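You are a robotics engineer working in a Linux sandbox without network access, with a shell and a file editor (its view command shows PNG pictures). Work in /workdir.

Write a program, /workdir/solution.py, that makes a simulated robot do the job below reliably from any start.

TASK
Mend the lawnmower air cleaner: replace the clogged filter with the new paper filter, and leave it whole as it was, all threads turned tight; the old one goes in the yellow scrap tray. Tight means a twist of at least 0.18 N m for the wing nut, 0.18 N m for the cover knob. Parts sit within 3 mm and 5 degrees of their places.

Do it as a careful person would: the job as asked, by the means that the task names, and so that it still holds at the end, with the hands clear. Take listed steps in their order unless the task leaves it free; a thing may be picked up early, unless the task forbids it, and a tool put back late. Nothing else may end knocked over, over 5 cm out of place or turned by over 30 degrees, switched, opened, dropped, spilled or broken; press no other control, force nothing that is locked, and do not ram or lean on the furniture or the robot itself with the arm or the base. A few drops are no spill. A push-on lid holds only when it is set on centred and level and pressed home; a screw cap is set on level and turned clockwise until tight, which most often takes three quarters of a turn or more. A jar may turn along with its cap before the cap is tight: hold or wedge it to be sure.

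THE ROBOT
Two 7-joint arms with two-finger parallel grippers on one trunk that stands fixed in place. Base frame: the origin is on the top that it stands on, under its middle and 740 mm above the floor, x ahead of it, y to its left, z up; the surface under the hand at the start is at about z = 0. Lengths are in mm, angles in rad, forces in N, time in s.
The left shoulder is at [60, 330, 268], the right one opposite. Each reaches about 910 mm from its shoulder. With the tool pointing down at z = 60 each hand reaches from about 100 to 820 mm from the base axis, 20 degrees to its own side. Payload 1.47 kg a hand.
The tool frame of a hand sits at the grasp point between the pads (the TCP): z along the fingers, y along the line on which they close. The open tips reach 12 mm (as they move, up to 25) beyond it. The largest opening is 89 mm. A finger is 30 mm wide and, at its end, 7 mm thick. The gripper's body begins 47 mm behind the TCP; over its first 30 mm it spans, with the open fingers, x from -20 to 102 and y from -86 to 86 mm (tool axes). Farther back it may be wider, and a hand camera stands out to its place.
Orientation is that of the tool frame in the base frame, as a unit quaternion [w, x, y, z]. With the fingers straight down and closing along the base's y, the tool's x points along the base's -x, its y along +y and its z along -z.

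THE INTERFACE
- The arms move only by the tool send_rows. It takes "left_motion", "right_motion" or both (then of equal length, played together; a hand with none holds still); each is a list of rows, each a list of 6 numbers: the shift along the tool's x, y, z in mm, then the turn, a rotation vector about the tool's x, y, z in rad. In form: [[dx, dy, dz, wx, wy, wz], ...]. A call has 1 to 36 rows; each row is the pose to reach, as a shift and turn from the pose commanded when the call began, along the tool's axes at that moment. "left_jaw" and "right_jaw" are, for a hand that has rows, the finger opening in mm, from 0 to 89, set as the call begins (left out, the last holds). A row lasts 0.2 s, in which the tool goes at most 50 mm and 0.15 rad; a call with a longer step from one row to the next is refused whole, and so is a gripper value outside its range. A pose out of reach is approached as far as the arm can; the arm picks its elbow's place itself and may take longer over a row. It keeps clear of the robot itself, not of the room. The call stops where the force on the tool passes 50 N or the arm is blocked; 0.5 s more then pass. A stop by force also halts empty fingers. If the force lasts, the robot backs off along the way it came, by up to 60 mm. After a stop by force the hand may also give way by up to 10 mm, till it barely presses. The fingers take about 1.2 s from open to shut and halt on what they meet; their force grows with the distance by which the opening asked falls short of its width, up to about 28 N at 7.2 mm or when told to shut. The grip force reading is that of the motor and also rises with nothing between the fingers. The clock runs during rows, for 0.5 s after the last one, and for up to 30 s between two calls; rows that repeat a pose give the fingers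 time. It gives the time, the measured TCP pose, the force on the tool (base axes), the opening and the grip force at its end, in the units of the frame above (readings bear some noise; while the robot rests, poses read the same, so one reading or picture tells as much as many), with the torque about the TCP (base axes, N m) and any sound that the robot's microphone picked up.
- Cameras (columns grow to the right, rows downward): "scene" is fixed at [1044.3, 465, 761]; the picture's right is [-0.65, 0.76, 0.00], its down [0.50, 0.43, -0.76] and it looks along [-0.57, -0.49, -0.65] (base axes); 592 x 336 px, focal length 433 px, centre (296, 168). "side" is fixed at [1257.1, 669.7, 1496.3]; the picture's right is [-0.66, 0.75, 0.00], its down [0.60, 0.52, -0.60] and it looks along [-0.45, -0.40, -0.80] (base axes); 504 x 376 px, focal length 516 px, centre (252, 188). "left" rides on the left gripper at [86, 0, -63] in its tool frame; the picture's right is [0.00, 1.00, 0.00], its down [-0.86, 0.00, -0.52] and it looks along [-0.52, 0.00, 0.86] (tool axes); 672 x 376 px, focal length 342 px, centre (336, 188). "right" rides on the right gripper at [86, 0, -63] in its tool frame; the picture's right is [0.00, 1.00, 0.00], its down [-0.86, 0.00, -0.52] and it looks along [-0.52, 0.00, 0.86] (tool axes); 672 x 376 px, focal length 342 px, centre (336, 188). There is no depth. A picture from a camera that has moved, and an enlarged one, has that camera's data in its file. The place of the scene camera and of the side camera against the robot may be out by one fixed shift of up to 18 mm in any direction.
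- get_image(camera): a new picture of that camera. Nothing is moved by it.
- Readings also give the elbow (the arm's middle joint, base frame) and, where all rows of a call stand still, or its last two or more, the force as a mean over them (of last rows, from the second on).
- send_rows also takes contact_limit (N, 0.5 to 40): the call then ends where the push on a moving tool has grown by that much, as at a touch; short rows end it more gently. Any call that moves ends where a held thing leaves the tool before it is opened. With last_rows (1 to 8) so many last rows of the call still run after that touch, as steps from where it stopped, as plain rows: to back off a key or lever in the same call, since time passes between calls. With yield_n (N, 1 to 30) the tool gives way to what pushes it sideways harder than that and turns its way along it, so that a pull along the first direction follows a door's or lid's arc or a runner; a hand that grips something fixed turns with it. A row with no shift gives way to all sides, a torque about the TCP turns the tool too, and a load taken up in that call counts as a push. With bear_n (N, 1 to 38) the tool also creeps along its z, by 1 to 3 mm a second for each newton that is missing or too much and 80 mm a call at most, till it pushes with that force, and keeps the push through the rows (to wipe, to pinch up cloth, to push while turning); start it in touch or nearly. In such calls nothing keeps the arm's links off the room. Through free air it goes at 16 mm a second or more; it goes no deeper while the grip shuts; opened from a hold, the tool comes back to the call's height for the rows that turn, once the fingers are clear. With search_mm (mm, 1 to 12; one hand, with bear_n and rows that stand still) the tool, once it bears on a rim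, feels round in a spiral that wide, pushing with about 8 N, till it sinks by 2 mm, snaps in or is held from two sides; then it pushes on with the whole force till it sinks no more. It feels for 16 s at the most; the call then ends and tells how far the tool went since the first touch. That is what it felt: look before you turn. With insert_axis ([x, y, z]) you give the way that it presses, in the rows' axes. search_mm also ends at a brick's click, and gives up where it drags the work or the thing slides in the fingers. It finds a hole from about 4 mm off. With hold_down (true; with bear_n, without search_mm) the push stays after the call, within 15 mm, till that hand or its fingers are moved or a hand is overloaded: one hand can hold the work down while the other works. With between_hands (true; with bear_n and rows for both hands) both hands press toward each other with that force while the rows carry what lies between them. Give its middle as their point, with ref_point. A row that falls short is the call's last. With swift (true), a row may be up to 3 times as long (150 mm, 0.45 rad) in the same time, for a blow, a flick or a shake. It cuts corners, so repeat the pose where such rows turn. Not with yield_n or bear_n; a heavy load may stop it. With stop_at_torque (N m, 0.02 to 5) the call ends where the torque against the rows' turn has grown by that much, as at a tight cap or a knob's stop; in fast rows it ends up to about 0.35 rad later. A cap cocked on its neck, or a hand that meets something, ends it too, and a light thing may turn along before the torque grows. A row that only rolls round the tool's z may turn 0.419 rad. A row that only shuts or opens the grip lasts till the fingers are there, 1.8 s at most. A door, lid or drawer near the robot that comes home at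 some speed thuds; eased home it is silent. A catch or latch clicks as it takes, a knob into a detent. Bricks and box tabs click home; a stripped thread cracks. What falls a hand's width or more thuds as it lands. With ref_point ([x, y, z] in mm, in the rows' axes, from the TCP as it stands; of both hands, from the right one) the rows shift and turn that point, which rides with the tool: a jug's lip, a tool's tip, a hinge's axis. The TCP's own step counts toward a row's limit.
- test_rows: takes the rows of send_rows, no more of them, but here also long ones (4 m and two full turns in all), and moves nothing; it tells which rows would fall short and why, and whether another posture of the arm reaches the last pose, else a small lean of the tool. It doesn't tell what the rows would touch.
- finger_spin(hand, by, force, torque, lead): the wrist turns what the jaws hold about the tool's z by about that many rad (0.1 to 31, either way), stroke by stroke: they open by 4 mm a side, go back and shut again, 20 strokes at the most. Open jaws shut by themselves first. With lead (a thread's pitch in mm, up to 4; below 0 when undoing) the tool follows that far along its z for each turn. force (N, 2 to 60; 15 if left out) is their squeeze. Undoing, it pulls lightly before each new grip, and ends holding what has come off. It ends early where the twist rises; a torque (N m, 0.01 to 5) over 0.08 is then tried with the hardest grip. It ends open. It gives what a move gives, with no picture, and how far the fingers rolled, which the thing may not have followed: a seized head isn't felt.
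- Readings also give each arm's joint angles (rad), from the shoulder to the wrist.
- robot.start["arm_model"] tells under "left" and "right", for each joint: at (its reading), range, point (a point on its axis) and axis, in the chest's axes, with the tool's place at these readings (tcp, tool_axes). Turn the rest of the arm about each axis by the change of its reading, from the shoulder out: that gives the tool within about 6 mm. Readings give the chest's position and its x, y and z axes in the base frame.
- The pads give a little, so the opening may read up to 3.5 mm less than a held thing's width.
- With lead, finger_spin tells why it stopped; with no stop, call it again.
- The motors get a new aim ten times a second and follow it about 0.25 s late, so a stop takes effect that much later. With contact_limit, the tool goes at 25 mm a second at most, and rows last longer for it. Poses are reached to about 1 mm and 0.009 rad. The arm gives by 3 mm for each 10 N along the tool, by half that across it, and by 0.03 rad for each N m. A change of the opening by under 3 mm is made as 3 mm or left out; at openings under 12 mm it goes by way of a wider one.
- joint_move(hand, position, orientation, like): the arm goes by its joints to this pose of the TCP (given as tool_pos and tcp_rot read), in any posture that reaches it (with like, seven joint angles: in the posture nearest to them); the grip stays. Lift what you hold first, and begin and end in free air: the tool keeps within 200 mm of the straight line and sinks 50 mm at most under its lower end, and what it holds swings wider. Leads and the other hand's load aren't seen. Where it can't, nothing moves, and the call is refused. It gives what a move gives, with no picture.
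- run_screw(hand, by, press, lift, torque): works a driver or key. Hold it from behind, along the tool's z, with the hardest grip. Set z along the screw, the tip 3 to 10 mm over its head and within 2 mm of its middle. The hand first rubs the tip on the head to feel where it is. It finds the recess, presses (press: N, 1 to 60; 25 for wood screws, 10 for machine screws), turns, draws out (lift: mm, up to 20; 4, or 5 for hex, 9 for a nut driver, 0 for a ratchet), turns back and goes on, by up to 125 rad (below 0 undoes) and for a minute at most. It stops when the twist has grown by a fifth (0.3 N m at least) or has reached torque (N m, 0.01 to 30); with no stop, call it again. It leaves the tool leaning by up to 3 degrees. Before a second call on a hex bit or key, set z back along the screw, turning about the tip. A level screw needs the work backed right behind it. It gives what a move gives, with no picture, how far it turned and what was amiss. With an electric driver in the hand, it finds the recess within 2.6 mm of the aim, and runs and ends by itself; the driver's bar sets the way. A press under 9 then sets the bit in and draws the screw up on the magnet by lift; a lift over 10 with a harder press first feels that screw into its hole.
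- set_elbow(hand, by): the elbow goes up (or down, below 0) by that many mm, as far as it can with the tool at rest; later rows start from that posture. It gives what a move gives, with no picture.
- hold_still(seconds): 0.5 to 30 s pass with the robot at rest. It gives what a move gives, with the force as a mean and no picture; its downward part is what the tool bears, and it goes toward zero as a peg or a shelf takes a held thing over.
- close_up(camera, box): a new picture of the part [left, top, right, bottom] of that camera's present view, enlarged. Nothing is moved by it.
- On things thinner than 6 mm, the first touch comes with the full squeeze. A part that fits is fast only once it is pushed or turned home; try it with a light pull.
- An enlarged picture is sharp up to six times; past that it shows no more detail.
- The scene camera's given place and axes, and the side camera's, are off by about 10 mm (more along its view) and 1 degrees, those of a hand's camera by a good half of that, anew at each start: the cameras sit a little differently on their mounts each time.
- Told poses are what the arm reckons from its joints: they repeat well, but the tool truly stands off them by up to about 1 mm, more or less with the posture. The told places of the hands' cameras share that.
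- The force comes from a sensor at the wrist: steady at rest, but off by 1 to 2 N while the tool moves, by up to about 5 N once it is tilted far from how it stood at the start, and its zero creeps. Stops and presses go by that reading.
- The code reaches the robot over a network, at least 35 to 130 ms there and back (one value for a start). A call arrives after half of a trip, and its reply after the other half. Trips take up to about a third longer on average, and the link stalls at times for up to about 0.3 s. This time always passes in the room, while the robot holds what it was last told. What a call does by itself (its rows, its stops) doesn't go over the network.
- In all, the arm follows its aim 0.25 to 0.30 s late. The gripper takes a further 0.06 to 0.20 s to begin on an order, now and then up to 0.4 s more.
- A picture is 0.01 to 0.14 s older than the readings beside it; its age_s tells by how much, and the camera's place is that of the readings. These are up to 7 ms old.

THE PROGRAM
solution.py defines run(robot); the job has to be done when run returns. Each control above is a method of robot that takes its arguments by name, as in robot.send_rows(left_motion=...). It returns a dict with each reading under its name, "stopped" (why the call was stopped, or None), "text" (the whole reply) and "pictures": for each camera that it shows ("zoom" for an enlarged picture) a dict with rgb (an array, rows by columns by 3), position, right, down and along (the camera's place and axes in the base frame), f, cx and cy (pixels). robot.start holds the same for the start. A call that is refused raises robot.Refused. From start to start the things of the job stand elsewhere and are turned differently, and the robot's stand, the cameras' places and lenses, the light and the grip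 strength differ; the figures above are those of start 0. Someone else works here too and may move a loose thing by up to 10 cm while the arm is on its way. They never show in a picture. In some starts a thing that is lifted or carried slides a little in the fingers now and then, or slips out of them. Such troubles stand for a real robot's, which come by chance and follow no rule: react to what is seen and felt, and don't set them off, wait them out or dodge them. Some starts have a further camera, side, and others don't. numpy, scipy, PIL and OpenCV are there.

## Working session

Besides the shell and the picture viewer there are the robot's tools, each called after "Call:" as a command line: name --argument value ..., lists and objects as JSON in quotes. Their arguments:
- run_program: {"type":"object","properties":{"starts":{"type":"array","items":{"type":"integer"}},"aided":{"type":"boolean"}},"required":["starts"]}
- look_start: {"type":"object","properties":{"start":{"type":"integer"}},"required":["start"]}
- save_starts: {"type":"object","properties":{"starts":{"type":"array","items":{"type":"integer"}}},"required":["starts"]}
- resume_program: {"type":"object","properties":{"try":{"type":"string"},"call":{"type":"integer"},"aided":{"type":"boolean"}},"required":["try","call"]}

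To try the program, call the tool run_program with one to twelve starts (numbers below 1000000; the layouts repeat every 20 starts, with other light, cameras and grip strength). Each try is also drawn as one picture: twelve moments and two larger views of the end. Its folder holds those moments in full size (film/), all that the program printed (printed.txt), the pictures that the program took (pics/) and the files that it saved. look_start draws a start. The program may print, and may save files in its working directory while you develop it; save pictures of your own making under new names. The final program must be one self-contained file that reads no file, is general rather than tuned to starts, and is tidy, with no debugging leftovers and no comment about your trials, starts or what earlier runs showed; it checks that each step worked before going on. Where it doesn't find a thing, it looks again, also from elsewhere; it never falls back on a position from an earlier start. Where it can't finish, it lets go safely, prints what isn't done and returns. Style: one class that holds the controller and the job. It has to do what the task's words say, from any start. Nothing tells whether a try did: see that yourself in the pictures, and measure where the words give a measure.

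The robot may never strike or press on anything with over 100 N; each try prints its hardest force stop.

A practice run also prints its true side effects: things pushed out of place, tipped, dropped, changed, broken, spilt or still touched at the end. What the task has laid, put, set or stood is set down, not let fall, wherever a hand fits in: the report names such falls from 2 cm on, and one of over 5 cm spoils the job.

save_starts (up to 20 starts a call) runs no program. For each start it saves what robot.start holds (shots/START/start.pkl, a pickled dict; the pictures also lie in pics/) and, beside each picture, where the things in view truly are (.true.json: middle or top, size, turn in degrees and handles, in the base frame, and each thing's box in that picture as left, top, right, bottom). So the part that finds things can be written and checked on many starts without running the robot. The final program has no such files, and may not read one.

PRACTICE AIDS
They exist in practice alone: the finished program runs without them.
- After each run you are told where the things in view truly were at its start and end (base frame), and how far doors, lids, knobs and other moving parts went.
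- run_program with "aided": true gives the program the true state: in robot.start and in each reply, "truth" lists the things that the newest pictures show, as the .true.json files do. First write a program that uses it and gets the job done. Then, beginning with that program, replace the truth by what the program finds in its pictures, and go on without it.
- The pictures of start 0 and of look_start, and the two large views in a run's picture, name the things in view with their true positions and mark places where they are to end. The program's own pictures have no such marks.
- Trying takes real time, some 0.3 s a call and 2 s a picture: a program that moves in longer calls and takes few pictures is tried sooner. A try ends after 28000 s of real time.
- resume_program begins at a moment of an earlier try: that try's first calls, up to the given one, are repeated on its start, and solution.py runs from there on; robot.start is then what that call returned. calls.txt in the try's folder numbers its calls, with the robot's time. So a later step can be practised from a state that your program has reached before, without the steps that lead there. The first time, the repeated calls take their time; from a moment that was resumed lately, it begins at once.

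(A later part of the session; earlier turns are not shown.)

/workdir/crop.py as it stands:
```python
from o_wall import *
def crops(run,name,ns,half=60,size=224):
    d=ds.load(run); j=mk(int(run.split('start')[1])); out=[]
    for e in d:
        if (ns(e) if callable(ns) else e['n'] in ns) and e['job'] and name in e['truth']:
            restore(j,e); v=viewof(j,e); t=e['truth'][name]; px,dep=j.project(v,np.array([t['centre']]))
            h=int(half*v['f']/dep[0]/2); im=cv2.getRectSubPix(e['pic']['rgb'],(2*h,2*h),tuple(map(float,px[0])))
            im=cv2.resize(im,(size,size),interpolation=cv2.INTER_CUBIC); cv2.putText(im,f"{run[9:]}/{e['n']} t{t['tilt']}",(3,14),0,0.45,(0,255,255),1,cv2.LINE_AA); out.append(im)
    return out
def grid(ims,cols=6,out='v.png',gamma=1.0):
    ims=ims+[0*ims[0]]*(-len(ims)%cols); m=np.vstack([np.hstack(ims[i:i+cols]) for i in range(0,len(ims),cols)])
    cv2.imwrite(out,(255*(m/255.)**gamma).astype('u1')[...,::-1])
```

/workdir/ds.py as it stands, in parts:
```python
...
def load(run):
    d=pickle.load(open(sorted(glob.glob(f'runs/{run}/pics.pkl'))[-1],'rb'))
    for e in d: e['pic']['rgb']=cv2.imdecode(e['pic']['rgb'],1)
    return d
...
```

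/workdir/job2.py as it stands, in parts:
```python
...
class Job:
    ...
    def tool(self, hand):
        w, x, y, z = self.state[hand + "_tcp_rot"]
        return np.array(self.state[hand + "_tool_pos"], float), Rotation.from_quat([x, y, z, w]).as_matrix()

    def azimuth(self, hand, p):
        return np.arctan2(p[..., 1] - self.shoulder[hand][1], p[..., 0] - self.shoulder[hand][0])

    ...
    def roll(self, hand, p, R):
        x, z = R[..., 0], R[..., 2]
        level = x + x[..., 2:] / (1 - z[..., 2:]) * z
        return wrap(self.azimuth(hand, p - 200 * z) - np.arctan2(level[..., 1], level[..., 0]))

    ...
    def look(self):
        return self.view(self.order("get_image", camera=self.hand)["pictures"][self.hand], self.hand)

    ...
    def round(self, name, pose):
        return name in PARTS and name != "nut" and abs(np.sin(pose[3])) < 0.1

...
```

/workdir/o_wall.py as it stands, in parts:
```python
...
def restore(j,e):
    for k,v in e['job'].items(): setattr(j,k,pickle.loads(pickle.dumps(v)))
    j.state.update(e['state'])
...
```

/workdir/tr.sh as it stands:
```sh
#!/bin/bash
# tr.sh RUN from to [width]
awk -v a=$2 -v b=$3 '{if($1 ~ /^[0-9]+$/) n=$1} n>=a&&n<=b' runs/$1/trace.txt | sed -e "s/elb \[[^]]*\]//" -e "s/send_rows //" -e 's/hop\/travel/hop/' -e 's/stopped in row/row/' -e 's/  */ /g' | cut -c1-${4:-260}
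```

View /workdir/v.png

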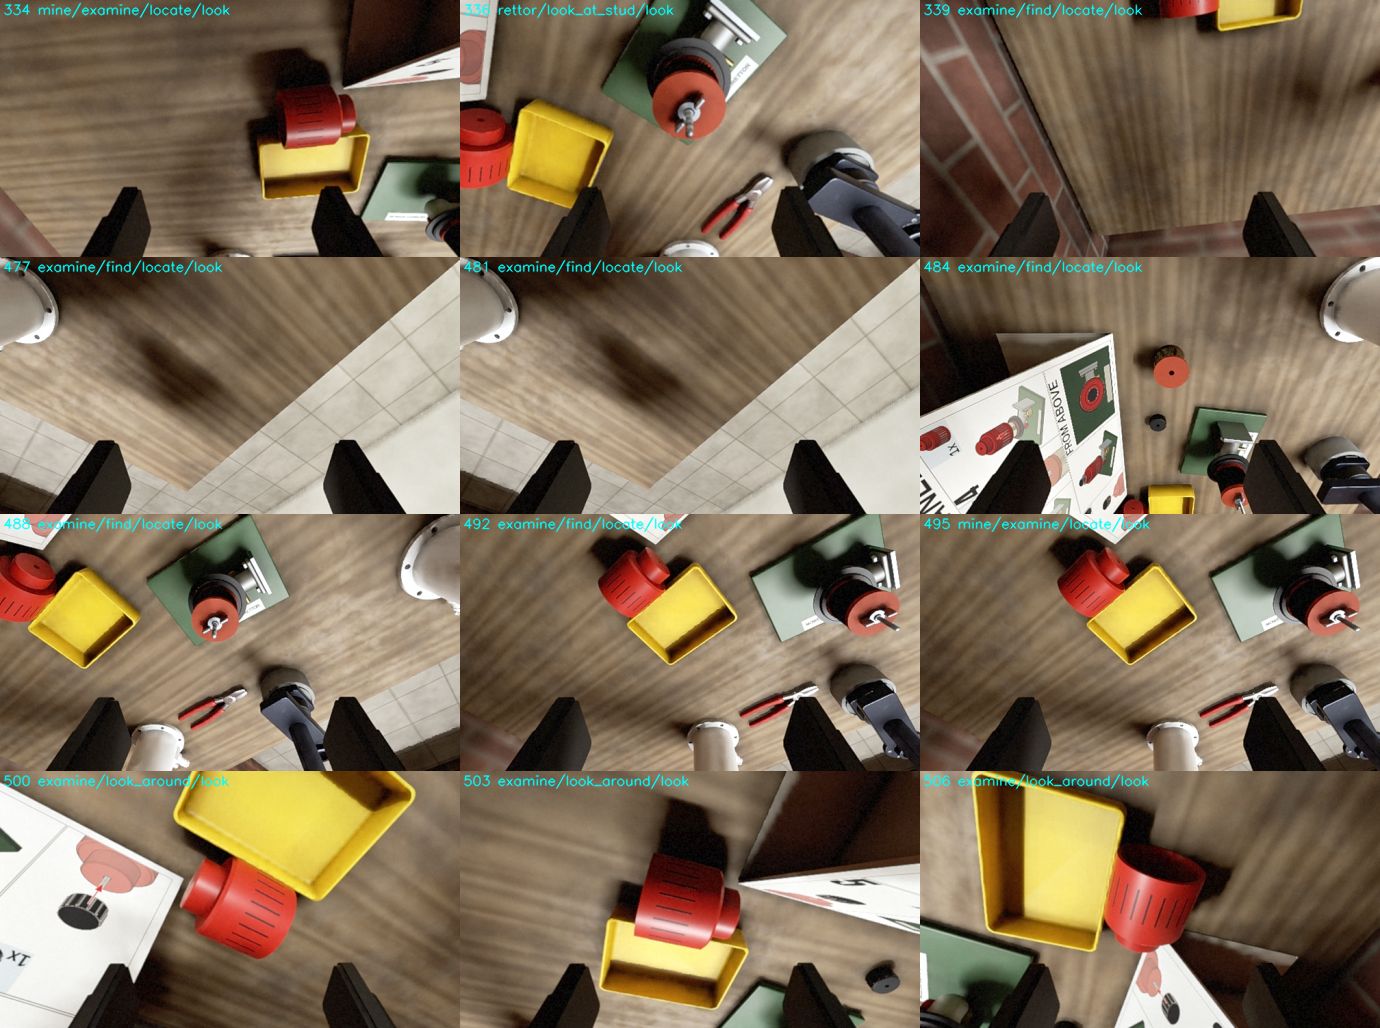

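```bash
cd /workdir && ./tr.sh 030_start9 333 510 300 | grep -A1 "get_image" | grep -v "^--" | paste - - | sed -e 's/get_image//' -e 's/examine\///g' -e 's/\/look taken//' | cut -c1-230 | head -60
```

```text
334  locate	 NOTE cover 0.47 0.08 d[1.4 9.9] h65/-1.0 tip1.6 z0 | 0.41 0.09 d[-2.1 6.6] h124/-1.0 tip1.6 z0 | 0.33 0.10 d[4.3 5.2] h0/-1.0 tip0.0 z0 | 0.33 0.10 d[6.4 5.4] h0/-1.0 tip0.0 z0 | 0.21 0.05 d[ 98. -47.4] h261/-1.0 tip1
336  on_stud/view_carburettor/look_at_stud	 NOTE carburettor 0.51 0.28 d[0.3 0.6] h80/-100.0 tip0.0 z0 | 0.47 0.27 d[0.2 0.5] h81/-100.0 tip0.0 z0
339  find/locate	 NOTE cover 0.16 0.17 d[-0.4 21.3] h265/-1.0 tip1.6 z0 | 0.15 0.08 d[ 2.3 51.1] h85/-1.0 tip1.6 z0 | 0.13 0.12 d[ 5.6 18.1] h-0/-1.0 tip0.0 z0 | 0.13 0.04 d[-278.4 146.8] h170/-1.0 tip1.6 z0 | 0.12 0.08 d[ 4.6 31.
342  find/locate	 NOTE cover 0.41 0.10 d[18.2 7.7] h1/-1.0 tip1.6 z0 | 0.37 0.16 d[9.8 8.9] h185/-1.0 tip1.6 z0 | 0.31 0.10 d[-3.9 6.5] h0/-1.0 tip0.0 z0 | 0.30 0.13 d[4. 5.6] h-0/-1.0 tip0.0 z0 | 0.21 0.10 d[-312.6 17. ] h254/-1.
345  find/locate	 NOTE cover 0.47 0.19 d[-0.1 18.5] h90/-1.0 tip1.6 z0 | 0.38 0.11 d[2.1 6.4] h-0/-1.0 tip0.0 z0 | 0.38 0.11 d[2.2 6.4] h-0/-1.0 tip0.0 z0 | 0.35 0.09 d[ 2.7 13.1] h129/-1.0 tip1.6 z0 | 0.21 0.11 d[ 5.7 12.3] h0/-1
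348  look_around	349 test_rows look_around/first_in_reach/reaches every row is in reach
351  look_around	352 test_rows look_around/first_in_reach/reaches every row is in reach
354  look_around	 NOTE cover 0.43 0.15 d[ 0.2 19.8] h89/-1.0 tip1.6 z0 | 0.43 0.15 d[ 0.2 19.8] h90/-1.0 tip1.6 z0 | 0.32 0.08 d[ 2.1 13.7] h0/-1.0 tip0.0 z0 | 0.32 0.08 d[ 1.1 13.9] h-0/-1.0 tip0.0 z0 | 0.14 0.07 d[ 1.5 -3.6] h-0
357  find/locate	 NOTE cover 0.15 0.05 d[-276.2 150.4] h165/-1.0 tip1.6 z0 | 0.15 0.05 d[-276.6 150.6] h165/-1.0 tip1.6 z0 | 0.07 0.04 d[267.4 -31.7] h296/-1.0 tip1.6 z0 | 0.07 0.08 d[242.3 540.6] h175/-1.0 tip1.6 z0 | 0.07 0.12 d
360  find/locate	 NOTE cover 0.21 0.09 d[-316.4 19.8] h241/-1.0 tip1.6 z0 | 0.21 0.08 d[ 71.2 -71. ] h267/-1.0 tip1.6 z0 | 0.21 0.13 d[-301.8 18.3] h261/-1.0 tip1.6 z0 | 0.18 0.09 d[-336.6 10.5] h-0/-1.0 tip3.1 z0 | 0.18 0.09 d[-3
363  find/locate	 NOTE cover 0.17 0.08 d[-318.5 23.5] h193/-1.0 tip1.6 z0 | 0.17 0.08 d[-317.9 24.4] h198/-1.0 tip1.6 z0 | 0.15 0.06 d[112. -63.2] h272/-1.0 tip1.6 z0 | 0.15 0.05 d[105.6 -93.3] h0/-1.0 tip3.1 z0 | 0.14 0.05 d[110.
366  find/locate	 NOTE cover 0.19 0.06 d[-305.8 156.5] h159/-1.0 tip1.6 z0 | 0.13 0.07 d[131.3 472.1] h59/-1.0 tip1.6 z0 | 0.13 0.07 d[-295.3 177. ] h142/-1.0 tip1.6 z0 | 0.11 0.04 d[-194.1 163.6] h180/-1.0 tip1.6 z0 | 0.11 0.03 d
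370  find/locate	 NOTE cover 0.15 0.06 d[-327.7 142.4] h141/-1.0 tip1.6 z0 | 0.15 0.06 d[-323.4 147.3] h137/-1.0 tip1.6 z0 | 0.11 0.04 d[-211.9 165.4] h92/-1.0 tip1.6 z0 | 0.10 0.06 d[-225.2 133.9] h3/-1.0 tip1.6 z0 | 0.10 0.05 d[
374  find/locate	 NOTE cover 0.49 0.34 d[-0.2 1.4] h270/-1.0 tip1.6 z0 | 0.48 0.34 d[-0.3 1.3] h270/-1.0 tip1.6 z0 | 0.39 0.12 d[ 7.5 12.4] h0/-1.0 tip0.0 z0 | 0.28 0.14 d[ 1.1 -4.4] h0/-1.0 tip3.1 z0 | 0.28 0.14 d[ 0.9 -4.7] h0/-
377  look_around	378 test_rows look_around/first_in_reach/reaches left hand would fall short: row 25, 26, 27, 28, 29, 30 (row 25: joint 7 at its end (1 is at the shoulder); short by 0.0 mm and 1.326 rad; another posture of the arm
381  look_around	382 test_rows look_around/first_in_reach/reaches every row is in reach
384  look_around	 NOTE cover 0.10 0.06 d[ 95.1 -68.1] h277/-1.0 tip1.6 z0 | 0.08 0.08 d[111.9 -60.5] h28/-1.0 tip1.6 z0 | 0.07 0.06 d[ 88.6 -83.6] h-0/-1.0 tip3.1 z0 | 0.07 0.05 d[100.4 -75.4] h-0/-1.0 tip0.0 z0 | 0.07 0.05 d[100.
388  find/locate	 NOTE cover 0.21 0.10 d[-311. 16.6] h248/-1.0 tip1.6 z0 | 0.20 0.11 d[-329.6 23.8] h89/-1.0 tip1.6 z0 | 0.19 0.10 d[-336. 9.4] h-0/-1.0 tip3.1 z0 | 0.18 0.05 d[ 78. -69.6] h193/-1.0 tip1.6 z0 | 0.17 0.06 d[ 75.8 -
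391  find/locate	 NOTE cover 0.17 0.07 d[-320.1 22.1] h188/-1.0 tip1.6 z0 | 0.17 0.08 d[-320.8 22. ] h183/-1.0 tip1.6 z0 | 0.17 0.05 d[104. -66.4] h304/-1.0 tip1.6 z0 | 0.16 0.06 d[106. -62.1] h273/-1.0 tip1.6 z0 | 0.13 0.06 d[107
394  find/locate	 NOTE cover 0.13 0.07 d[260.2 362.3] h270/-1.0 tip1.6 z0 | 0.13 0.06 d[-297.7 175.3] h145/-1.0 tip1.6 z0 | 0.11 0.04 d[-193.6 161.7] h178/-1.0 tip1.6 z0 | 0.11 0.05 d[-194.1 162.6] h179/-1.0 tip1.6 z0 | 0.11 0.04 
398  find/locate	 NOTE cover 0.16 0.05 d[-336.5 132.7] h150/-1.0 tip1.6 z0 | 0.15 0.05 d[-334.4 132.8] h145/-1.0 tip1.6 z0 | 0.11 0.04 d[-222.2 173.5] h66/-1.0 tip1.6 z0 | 0.10 0.05 d[238.8 -8.7] h328/-1.0 tip1.6 z0 | 0.09 0.03 d[
402  find/locate	 NOTE cover 
406  find/locate	 NOTE cover 0.06 0.04 d[-294.1 178.4] h0/-1.0 tip3.1 z0 | 0.05 0.04 d[-281.2 197.4] h256/-1.0 tip1.6 z0 | 0.04 0.05 d[-298.2 215.7] h177/-1.0 tip1.6 z0 | 0.03 0.04 d[-275.4 184.5] h0/-1.0 tip0.0 z0 | 0.02 0.04 d[-
412  find/locate	 NOTE cover 0.26 0.11 d[-322.6 -7.9] h263/-1.0 tip1.6 z0 | 0.22 0.10 d[-331.5 -5.3] h251/-1.0 tip1.6 z0 | 0.15 0.11 d[-329.7 -9.7] h0/-1.0 tip3.1 z0 | 0.15 0.11 d[-329.6 -9.1] h-0/-1.0 tip3.1 z0 | 0.14 0.08 d[-291
415  find/locate	 NOTE cover 0.26 0.08 d[-332.2 2.6] h182/-1.0 tip1.6 z0 | 0.25 0.12 d[-321.1 3.3] h207/-1.0 tip1.6 z0 | 0.17 0.13 d[-336.4 4.2] h-0/-1.0 tip0.0 z0 | 0.14 0.13 d[-336.7 19.6] h0/-1.0 tip0.0 z0 | 0.12 0.07 d[-336.6 
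418  find/locate	 NOTE cover 0.11 0.07 d[245.4 -13.6] h1/-1.0 tip1.6 z0 | 0.09 0.04 d[ 258. -104.3] h280/-1.0 tip1.6 z0 | 0.07 0.08 d[-151.2 -33.4] h178/-1.0 tip1.6 z0 | 0.06 0.06 d[-169. -50.7] h233/-1.0 tip1.6 z0 | 0.06 0.09 d[-
422  find/locate	 NOTE cover 0.15 0.05 d[272.2 -23.1] h1/-1.0 tip1.6 z0 | 0.14 0.06 d[248.1 2. ] h1/-1.0 tip1.6 z0 | 0.13 0.07 d[336.1 -7.9] h-0/-1.0 tip0.0 z0 | 0.09 0.11 d[303.6 -11. ] h0/-1.0 tip3.1 z0 | 0.08 0.08 d[296. -20.6]
426  find/locate	 NOTE cover 
430  find/locate	 NOTE cover 0.08 0.06 d[ 257.1 -610.7] h-5/-1.0 tip1.6 z0 | 0.07 0.03 d[ 232.1 -475.1] h0/-1.0 tip0.0 z0 | 0.07 0.01 d[ 234.6 -473.4] h-0/-1.0 tip0.0 z0 | 0.07 0.06 d[ 257.2 -618.6] h8/-1.0 tip1.6 z0 | 0.06 0.06 d
434  find/locate	 NOTE cover 
436  locate	 NOTE cover 
440  on_stud/view_carburettor/look_at_stud	 NOTE carburettor 0.51 0.29 d[ 0.1 -0. ] h80/-100.0 tip0.0 z0 | 0.51 0.29 d[ 0. -0.1] h80/-100.0 tip0.0 z0
443  find/locate	 NOTE cover 0.52 0.33 d[-1. 1.1] h270/-1.0 tip1.6 z0 | 0.51 0.33 d[-0.9 1.1] h270/-1.0 tip1.6 z0 | 0.39 0.11 d[ 5.5 11.3] h-0/-1.0 tip0.0 z0 | 0.30 0.13 d[ 0.9 -5.2] h0/-1.0 tip3.1 z0 | 0.30 0.14 d[ 0.9 -4.6] h-0/
446  look_around	447 test_rows look_around/first_in_reach/reaches every row is in reach
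449  look_around	450 test_rows look_around/first_in_reach/reaches every row is in reach
452  look_around	 NOTE cover 0.45 0.10 d[-0.1 12.9] h90/-1.0 tip1.6 z0 | 0.36 0.08 d[2.9 9.8] h65/-1.0 tip1.6 z0 | 0.32 0.07 d[1.7 4. ] h0/-1.0 tip0.0 z0 | 0.31 0.07 d[3.5 6.5] h-0/-1.0 tip0.0 z0 | 0.14 0.06 d[ 4. -3.4] h-0/-1.0 t
456  find/locate	 NOTE cover 0.09 0.08 d[-320.8 -41.8] h137/-1.0 tip1.6 z0 | 0.09 0.05 d[-89.6 -63.4] h69/-1.0 tip1.6 z0 | 0.09 0.08 d[-331.9 -39. ] h139/-1.0 tip1.6 z0 | 0.08 0.07 d[-113.1 -41.5] h71/-1.0 tip1.6 z0 | 0.07 0.09 d[
460  find/locate	 NOTE cover 0.29 0.11 d[-358.7 3.3] h252/-1.0 tip1.6 z0 | 0.29 0.10 d[-353.8 1.3] h252/-1.0 tip1.6 z0 | 0.18 0.08 d[-3.62e+02 1.00e-01] h0/-1.0 tip3.1 z0 | 0.18 0.08 d[-362.1 0. ] h0/-1.0 tip3.1 z0 | 0.17 0.11 d[-
463  find/locate	 NOTE cover 0.25 0.05 d[-135. 395.1] h248/-1.0 tip1.6 z0 | 0.25 0.05 d[-137.6 435.6] h270/-1.0 tip1.6 z0 | 0.21 0.08 d[-139.6 405.9] h-0/-1.0 tip0.0 z0 | 0.21 0.05 d[-140.5 440.3] h0/-1.0 tip0.0 z0 | 0.19 0.07 d[-
467  find/locate	 NOTE cover 0.17 0.09 d[-322.4 468.7] h181/-1.0 tip1.6 z0 | 0.15 0.06 d[-320.4 471.2] h156/-1.0 tip1.6 z0 | 0.14 0.09 d[-326.8 209. ] h-0/-1.0 tip0.0 z0 | 0.14 0.07 d[-321.2 465. ] h0/-1.0 tip0.0 z0 | 0.14 0.06 d[
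474  find/locate	 NOTE cover 0.10 0.20 d[ -92.6 -123.1] h161/-1.0 tip1.6 z0 | 0.07 0.06 d[ -90.8 -121.9] h-0/-1.0 tip3.1 z0 | 0.06 0.04 d[ -55.4 -100.9] h128/-1.0 tip1.6 z0 | 0.06 0.05 d[-305.1 -581. ] h319/-1.0 tip1.6 z0 | 0.06 0
477  find/locate	 NOTE cover 
481  find/locate	 NOTE cover 0.02 0.04 d[-275.5 -539. ] h120/-1.0 tip1.6 z0 | 0.02 0.03 d[-272.2 -545.8] h145/-1.0 tip1.6 z0 | 0.02 0.03 d[-253.1 -562.5] h0/-1.0 tip3.1 z0 | 0.01 0.03 d[-275.4 -547.3] h0/-1.0 tip3.1 z0 | 0.01 0.03
484  find/locate	 NOTE cover 0.18 0.07 d[-11.7 -81. ] h74/-1.0 tip1.6 z0 | 0.17 0.16 d[ -0.3 -65. ] h119/-1.0 tip1.6 z0 | 0.16 0.05 d[ 256.6 -437.1] h37/-1.0 tip1.6 z0 | 0.16 0.12 d[ 254.9 -428.6] h100/-1.0 tip1.6 z0 | 0.14 0.05 d
488  find/locate	 NOTE cover 0.25 0.10 d[-351.1 -17.5] h164/-1.0 tip1.6 z0 | 0.21 0.14 d[-359.5 -17.1] h213/-1.0 tip1.6 z0 | 0.19 0.18 d[-412.4 -182.5] h41/-1.0 tip1.6 z0 | 0.17 0.15 d[-338.9 -24.4] h0/-1.0 tip0.0 z0 | 0.17 0.14 d
492  find/locate	 NOTE cover 0.26 0.11 d[-319.2 -10.2] h266/-1.0 tip1.6 z0 | 0.21 0.10 d[-321.5 -11.6] h149/-1.0 tip1.6 z0 | 0.18 0.10 d[-369.8 5.1] h-0/-1.0 tip3.1 z0 | 0.14 0.11 d[-330.1 128.8] h268/-1.0 tip1.6 z0 | 0.13 0.10 d[
495  locate	 NOTE cover 0.69 0.36 d[ 1.3 -1.3] h270/-1.0 tip1.6 z0 | 0.69 0.36 d[ 1.3 -1.3] h270/-1.0 tip1.6 z0 | 0.40 0.10 d[ 2. 11.9] h0/-1.0 tip0.0 z0 | 0.40 0.10 d[ 1.9 12. ] h0/-1.0 tip0.0 z0 | 0.26 0.11 d[-318.9 -9.1] h268/-
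500  look_around	501 test_rows look_around/first_in_reach/reaches every row is in reach
503  look_around	504 test_rows look_around/first_in_reach/reaches every row is in reach
506  look_around	 NOTE cover 0.59 0.26 d[-0.5 0.2] h269/-1.0 tip1.6 z0 | 0.46 0.15 d[-0.3 20.1] h90/-1.0 tip1.6 z0 | 0.31 0.07 d[1.2 4.7] h-0/-1.0 tip0.0 z0 | 0.31 0.07 d[1.2 4.7] h-0/-1.0 tip0.0 z0 | 0.14 0.06 d[ 3.2 11.1] h0/-1.
```

```bash
cd /workdir && awk '{if($1 ~ /^[0-9]+$/) n=$1} n>=372&&n<=384' runs/030_start9/trace.txt | grep -v NOTE | cut -c1-260; python - <<'EOF'
from crop import *
d=ds.load('030_start9'); j=mk(9)
for e in d:
    if e['job'] and 60<e['n']<400:
        restore(j,e); h=e['hand']; p,R=j.tool(h); q=np.array(e['state'][h+'_joint angles'])
        if e['n']%3==0: print(e['n'],h[0],np.round(p),'roll',round(j.roll(h,p,R),2),'az',round(j.azimuth(h,p),2),np.round(q,2),'elb',np.round(e['state'][h+'_elbow']))
EOF
```

```text
372 test_rows examine/examine/find/reaches every row is in reach
373 513.3 send_rows l examine/find/hop/travel [ 407.9 -108.9  320. ] lean 0.0 q [-0.3  1.5 -1.4] elb [196. 259. 523.] F [0.1, -0.4, 0.0] Tz 0.02 w 88.8 None   
374 get_image examine/find/locate/look taken
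375 test_rows examine/look_around/first_in_reach/reaches every row is in reach
376 517.1 send_rows l examine/look_around/hop/travel [427.  163.4 160.9] lean 0.0 q [ 0.1  0.9 -2.3] elb [ 59. 294. 564.] F [0.0, -0.1, -0.4] Tz 0.01 w 88.8 None   
377 get_image examine/examine/look_around/look taken
378 test_rows examine/look_around/first_in_reach/reaches left hand would fall short: row 25, 26, 27, 28, 29, 30 (row 25: joint 7 at its end (1 is at the shoulder); short by 0.0 mm and 1.326 rad; another posture of the arm reaches the last pose)
379 test_rows examine/look_around/first_in_reach/reaches every row is in reach
380 522.9 send_rows l examine/look_around/hop/travel [469.5 180.5 160. ] lean 0.01 q [0.  0.9 0.6] elb [100. 306. 562.] F [0.1, -0.3, -0.2] Tz 0.03 w 88.8 None   
381 get_image examine/examine/look_around/look taken
382 test_rows examine/look_around/first_in_reach/reaches every row is in reach
383 526.3 send_rows l examine/look_around/hop/travel [440.2 197.  160.2] lean 0.0 q [0.3 0.9 1.9] elb [ 50. 254. 556.] F [0.0, -0.2, 0.0] Tz 0.02 w 88.8 None   
384 get_image examine/examine/look_around/look taken
78 l [492. 218. 120.] roll 1.05 az -0.25 [-1.51 -0.53  1.69  2.24  0.66  0.95 -1.54] elb [103. 173. 518.]
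81 l [465. 164. 160.] roll 2.24 az -0.39 [-1.12 -0.22  1.47  2.26  0.28  0.92 -2.45] elb [ 81. 254. 555.]
84 l [501. 184.  71.] roll 1.78 az -0.32 [-1.76 -0.49  2.05  2.22  0.63  0.79 -2.22] elb [136. 182. 515.]
150 l [377. -82. 120.] roll 1.96 az -0.92 [-1.15 -0.74  1.87  1.94  0.81  1.1  -2.5 ] elb [ 21. 119. 474.]
153 l [412. -77. 120.] roll -0.86 az -0.86 [-1.19 -1.14  1.62  1.83  1.16  1.41  0.17] elb [ 10.  63. 389.]
156 l [394.  88. 210.] roll -2.19 az -0.63 [-1.03 -1.13  1.21  2.19  1.01  1.59  1.4 ] elb [-29.  84. 410.]
231 l [389. -95. 120.] roll -1.96 az -0.91 [-1.14 -1.04  1.69  1.84  1.08  1.33  1.3 ] elb [  1.  76. 411.]
234 l [396. -62.  55.] roll 1.27 az -0.86 [-1.66 -0.71  2.15  2.22  1.8   1.38 -2.48] elb [123. 122. 471.]
300 l [ 375. -110.   37.] roll -1.74 az -0.95 [-1.2  -1.05  1.92  1.86  1.12  1.13  1.07] elb [ 10.  67. 399.]
336 l [242. -26. 229.] roll -0.0 az -1.1 [-0.42 -0.92  1.17  2.21  0.83  1.46 -0.68] elb [-122.  196.  462.]
339 l [510. 269. 320.] roll 1.6 az -0.14 [-0.74 -0.13  0.82  1.87  0.1   1.36 -1.68] elb [ 84. 300. 563.]
342 l [510. 270. 320.] roll -0.0 az -0.13 [-0.89 -0.16  0.95  1.87  0.13  1.36 -0.1 ] elb [ 84. 291. 562.]
345 l [510. 270. 320.] roll -1.6 az -0.13 [-1.16 -0.25  1.16  1.87  0.24  1.38  1.41] elb [ 83. 263. 557.]
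348 l [447. 215. 159.] roll -1.86 az -0.29 [-1.06 -0.47  1.27  2.37  0.54  0.99  1.44] elb [ 46. 203. 537.]
351 l [453. 170. 160.] roll 0.92 az -0.39 [-0.56 -0.1   0.93  2.32  0.11  0.89 -1.01] elb [ 83. 294. 563.]
354 l [427. 180. 159.] roll 2.23 az -0.39 [-0.38 -0.21  0.75  2.41  0.18  0.89 -2.37] elb [ 52. 288. 563.]
357 l [510. 270. 320.] roll 1.6 az -0.13 [-0.61 -0.11  0.7   1.87  0.07  1.36 -1.66] elb [ 85. 306. 564.]
360 l [510. 270. 320.] roll -0.0 az -0.13 [-0.77 -0.13  0.85  1.87  0.1   1.36 -0.08] elb [ 84. 299. 563.]
363 l [510. 270. 321.] roll -1.6 az -0.13 [-0.93 -0.17  0.98  1.87  0.14  1.37  1.48] elb [ 83. 288. 562.]
366 l [390. 330. 320.] roll 1.6 az 0.0 [-0.32 -0.52  0.24  2.25  0.12  1.4  -1.73] elb [-34. 286. 547.]
381 l [470. 180. 160.] roll -0.61 az -0.35 [-0.59 -0.04  0.93  2.27  0.04  0.9   0.58] elb [100. 306. 562.]
384 l [440. 197. 160.] roll -2.17 az -0.34 [-0.79 -0.29  1.09  2.38  0.32  0.92  1.92] elb [ 50. 254. 556.]
```

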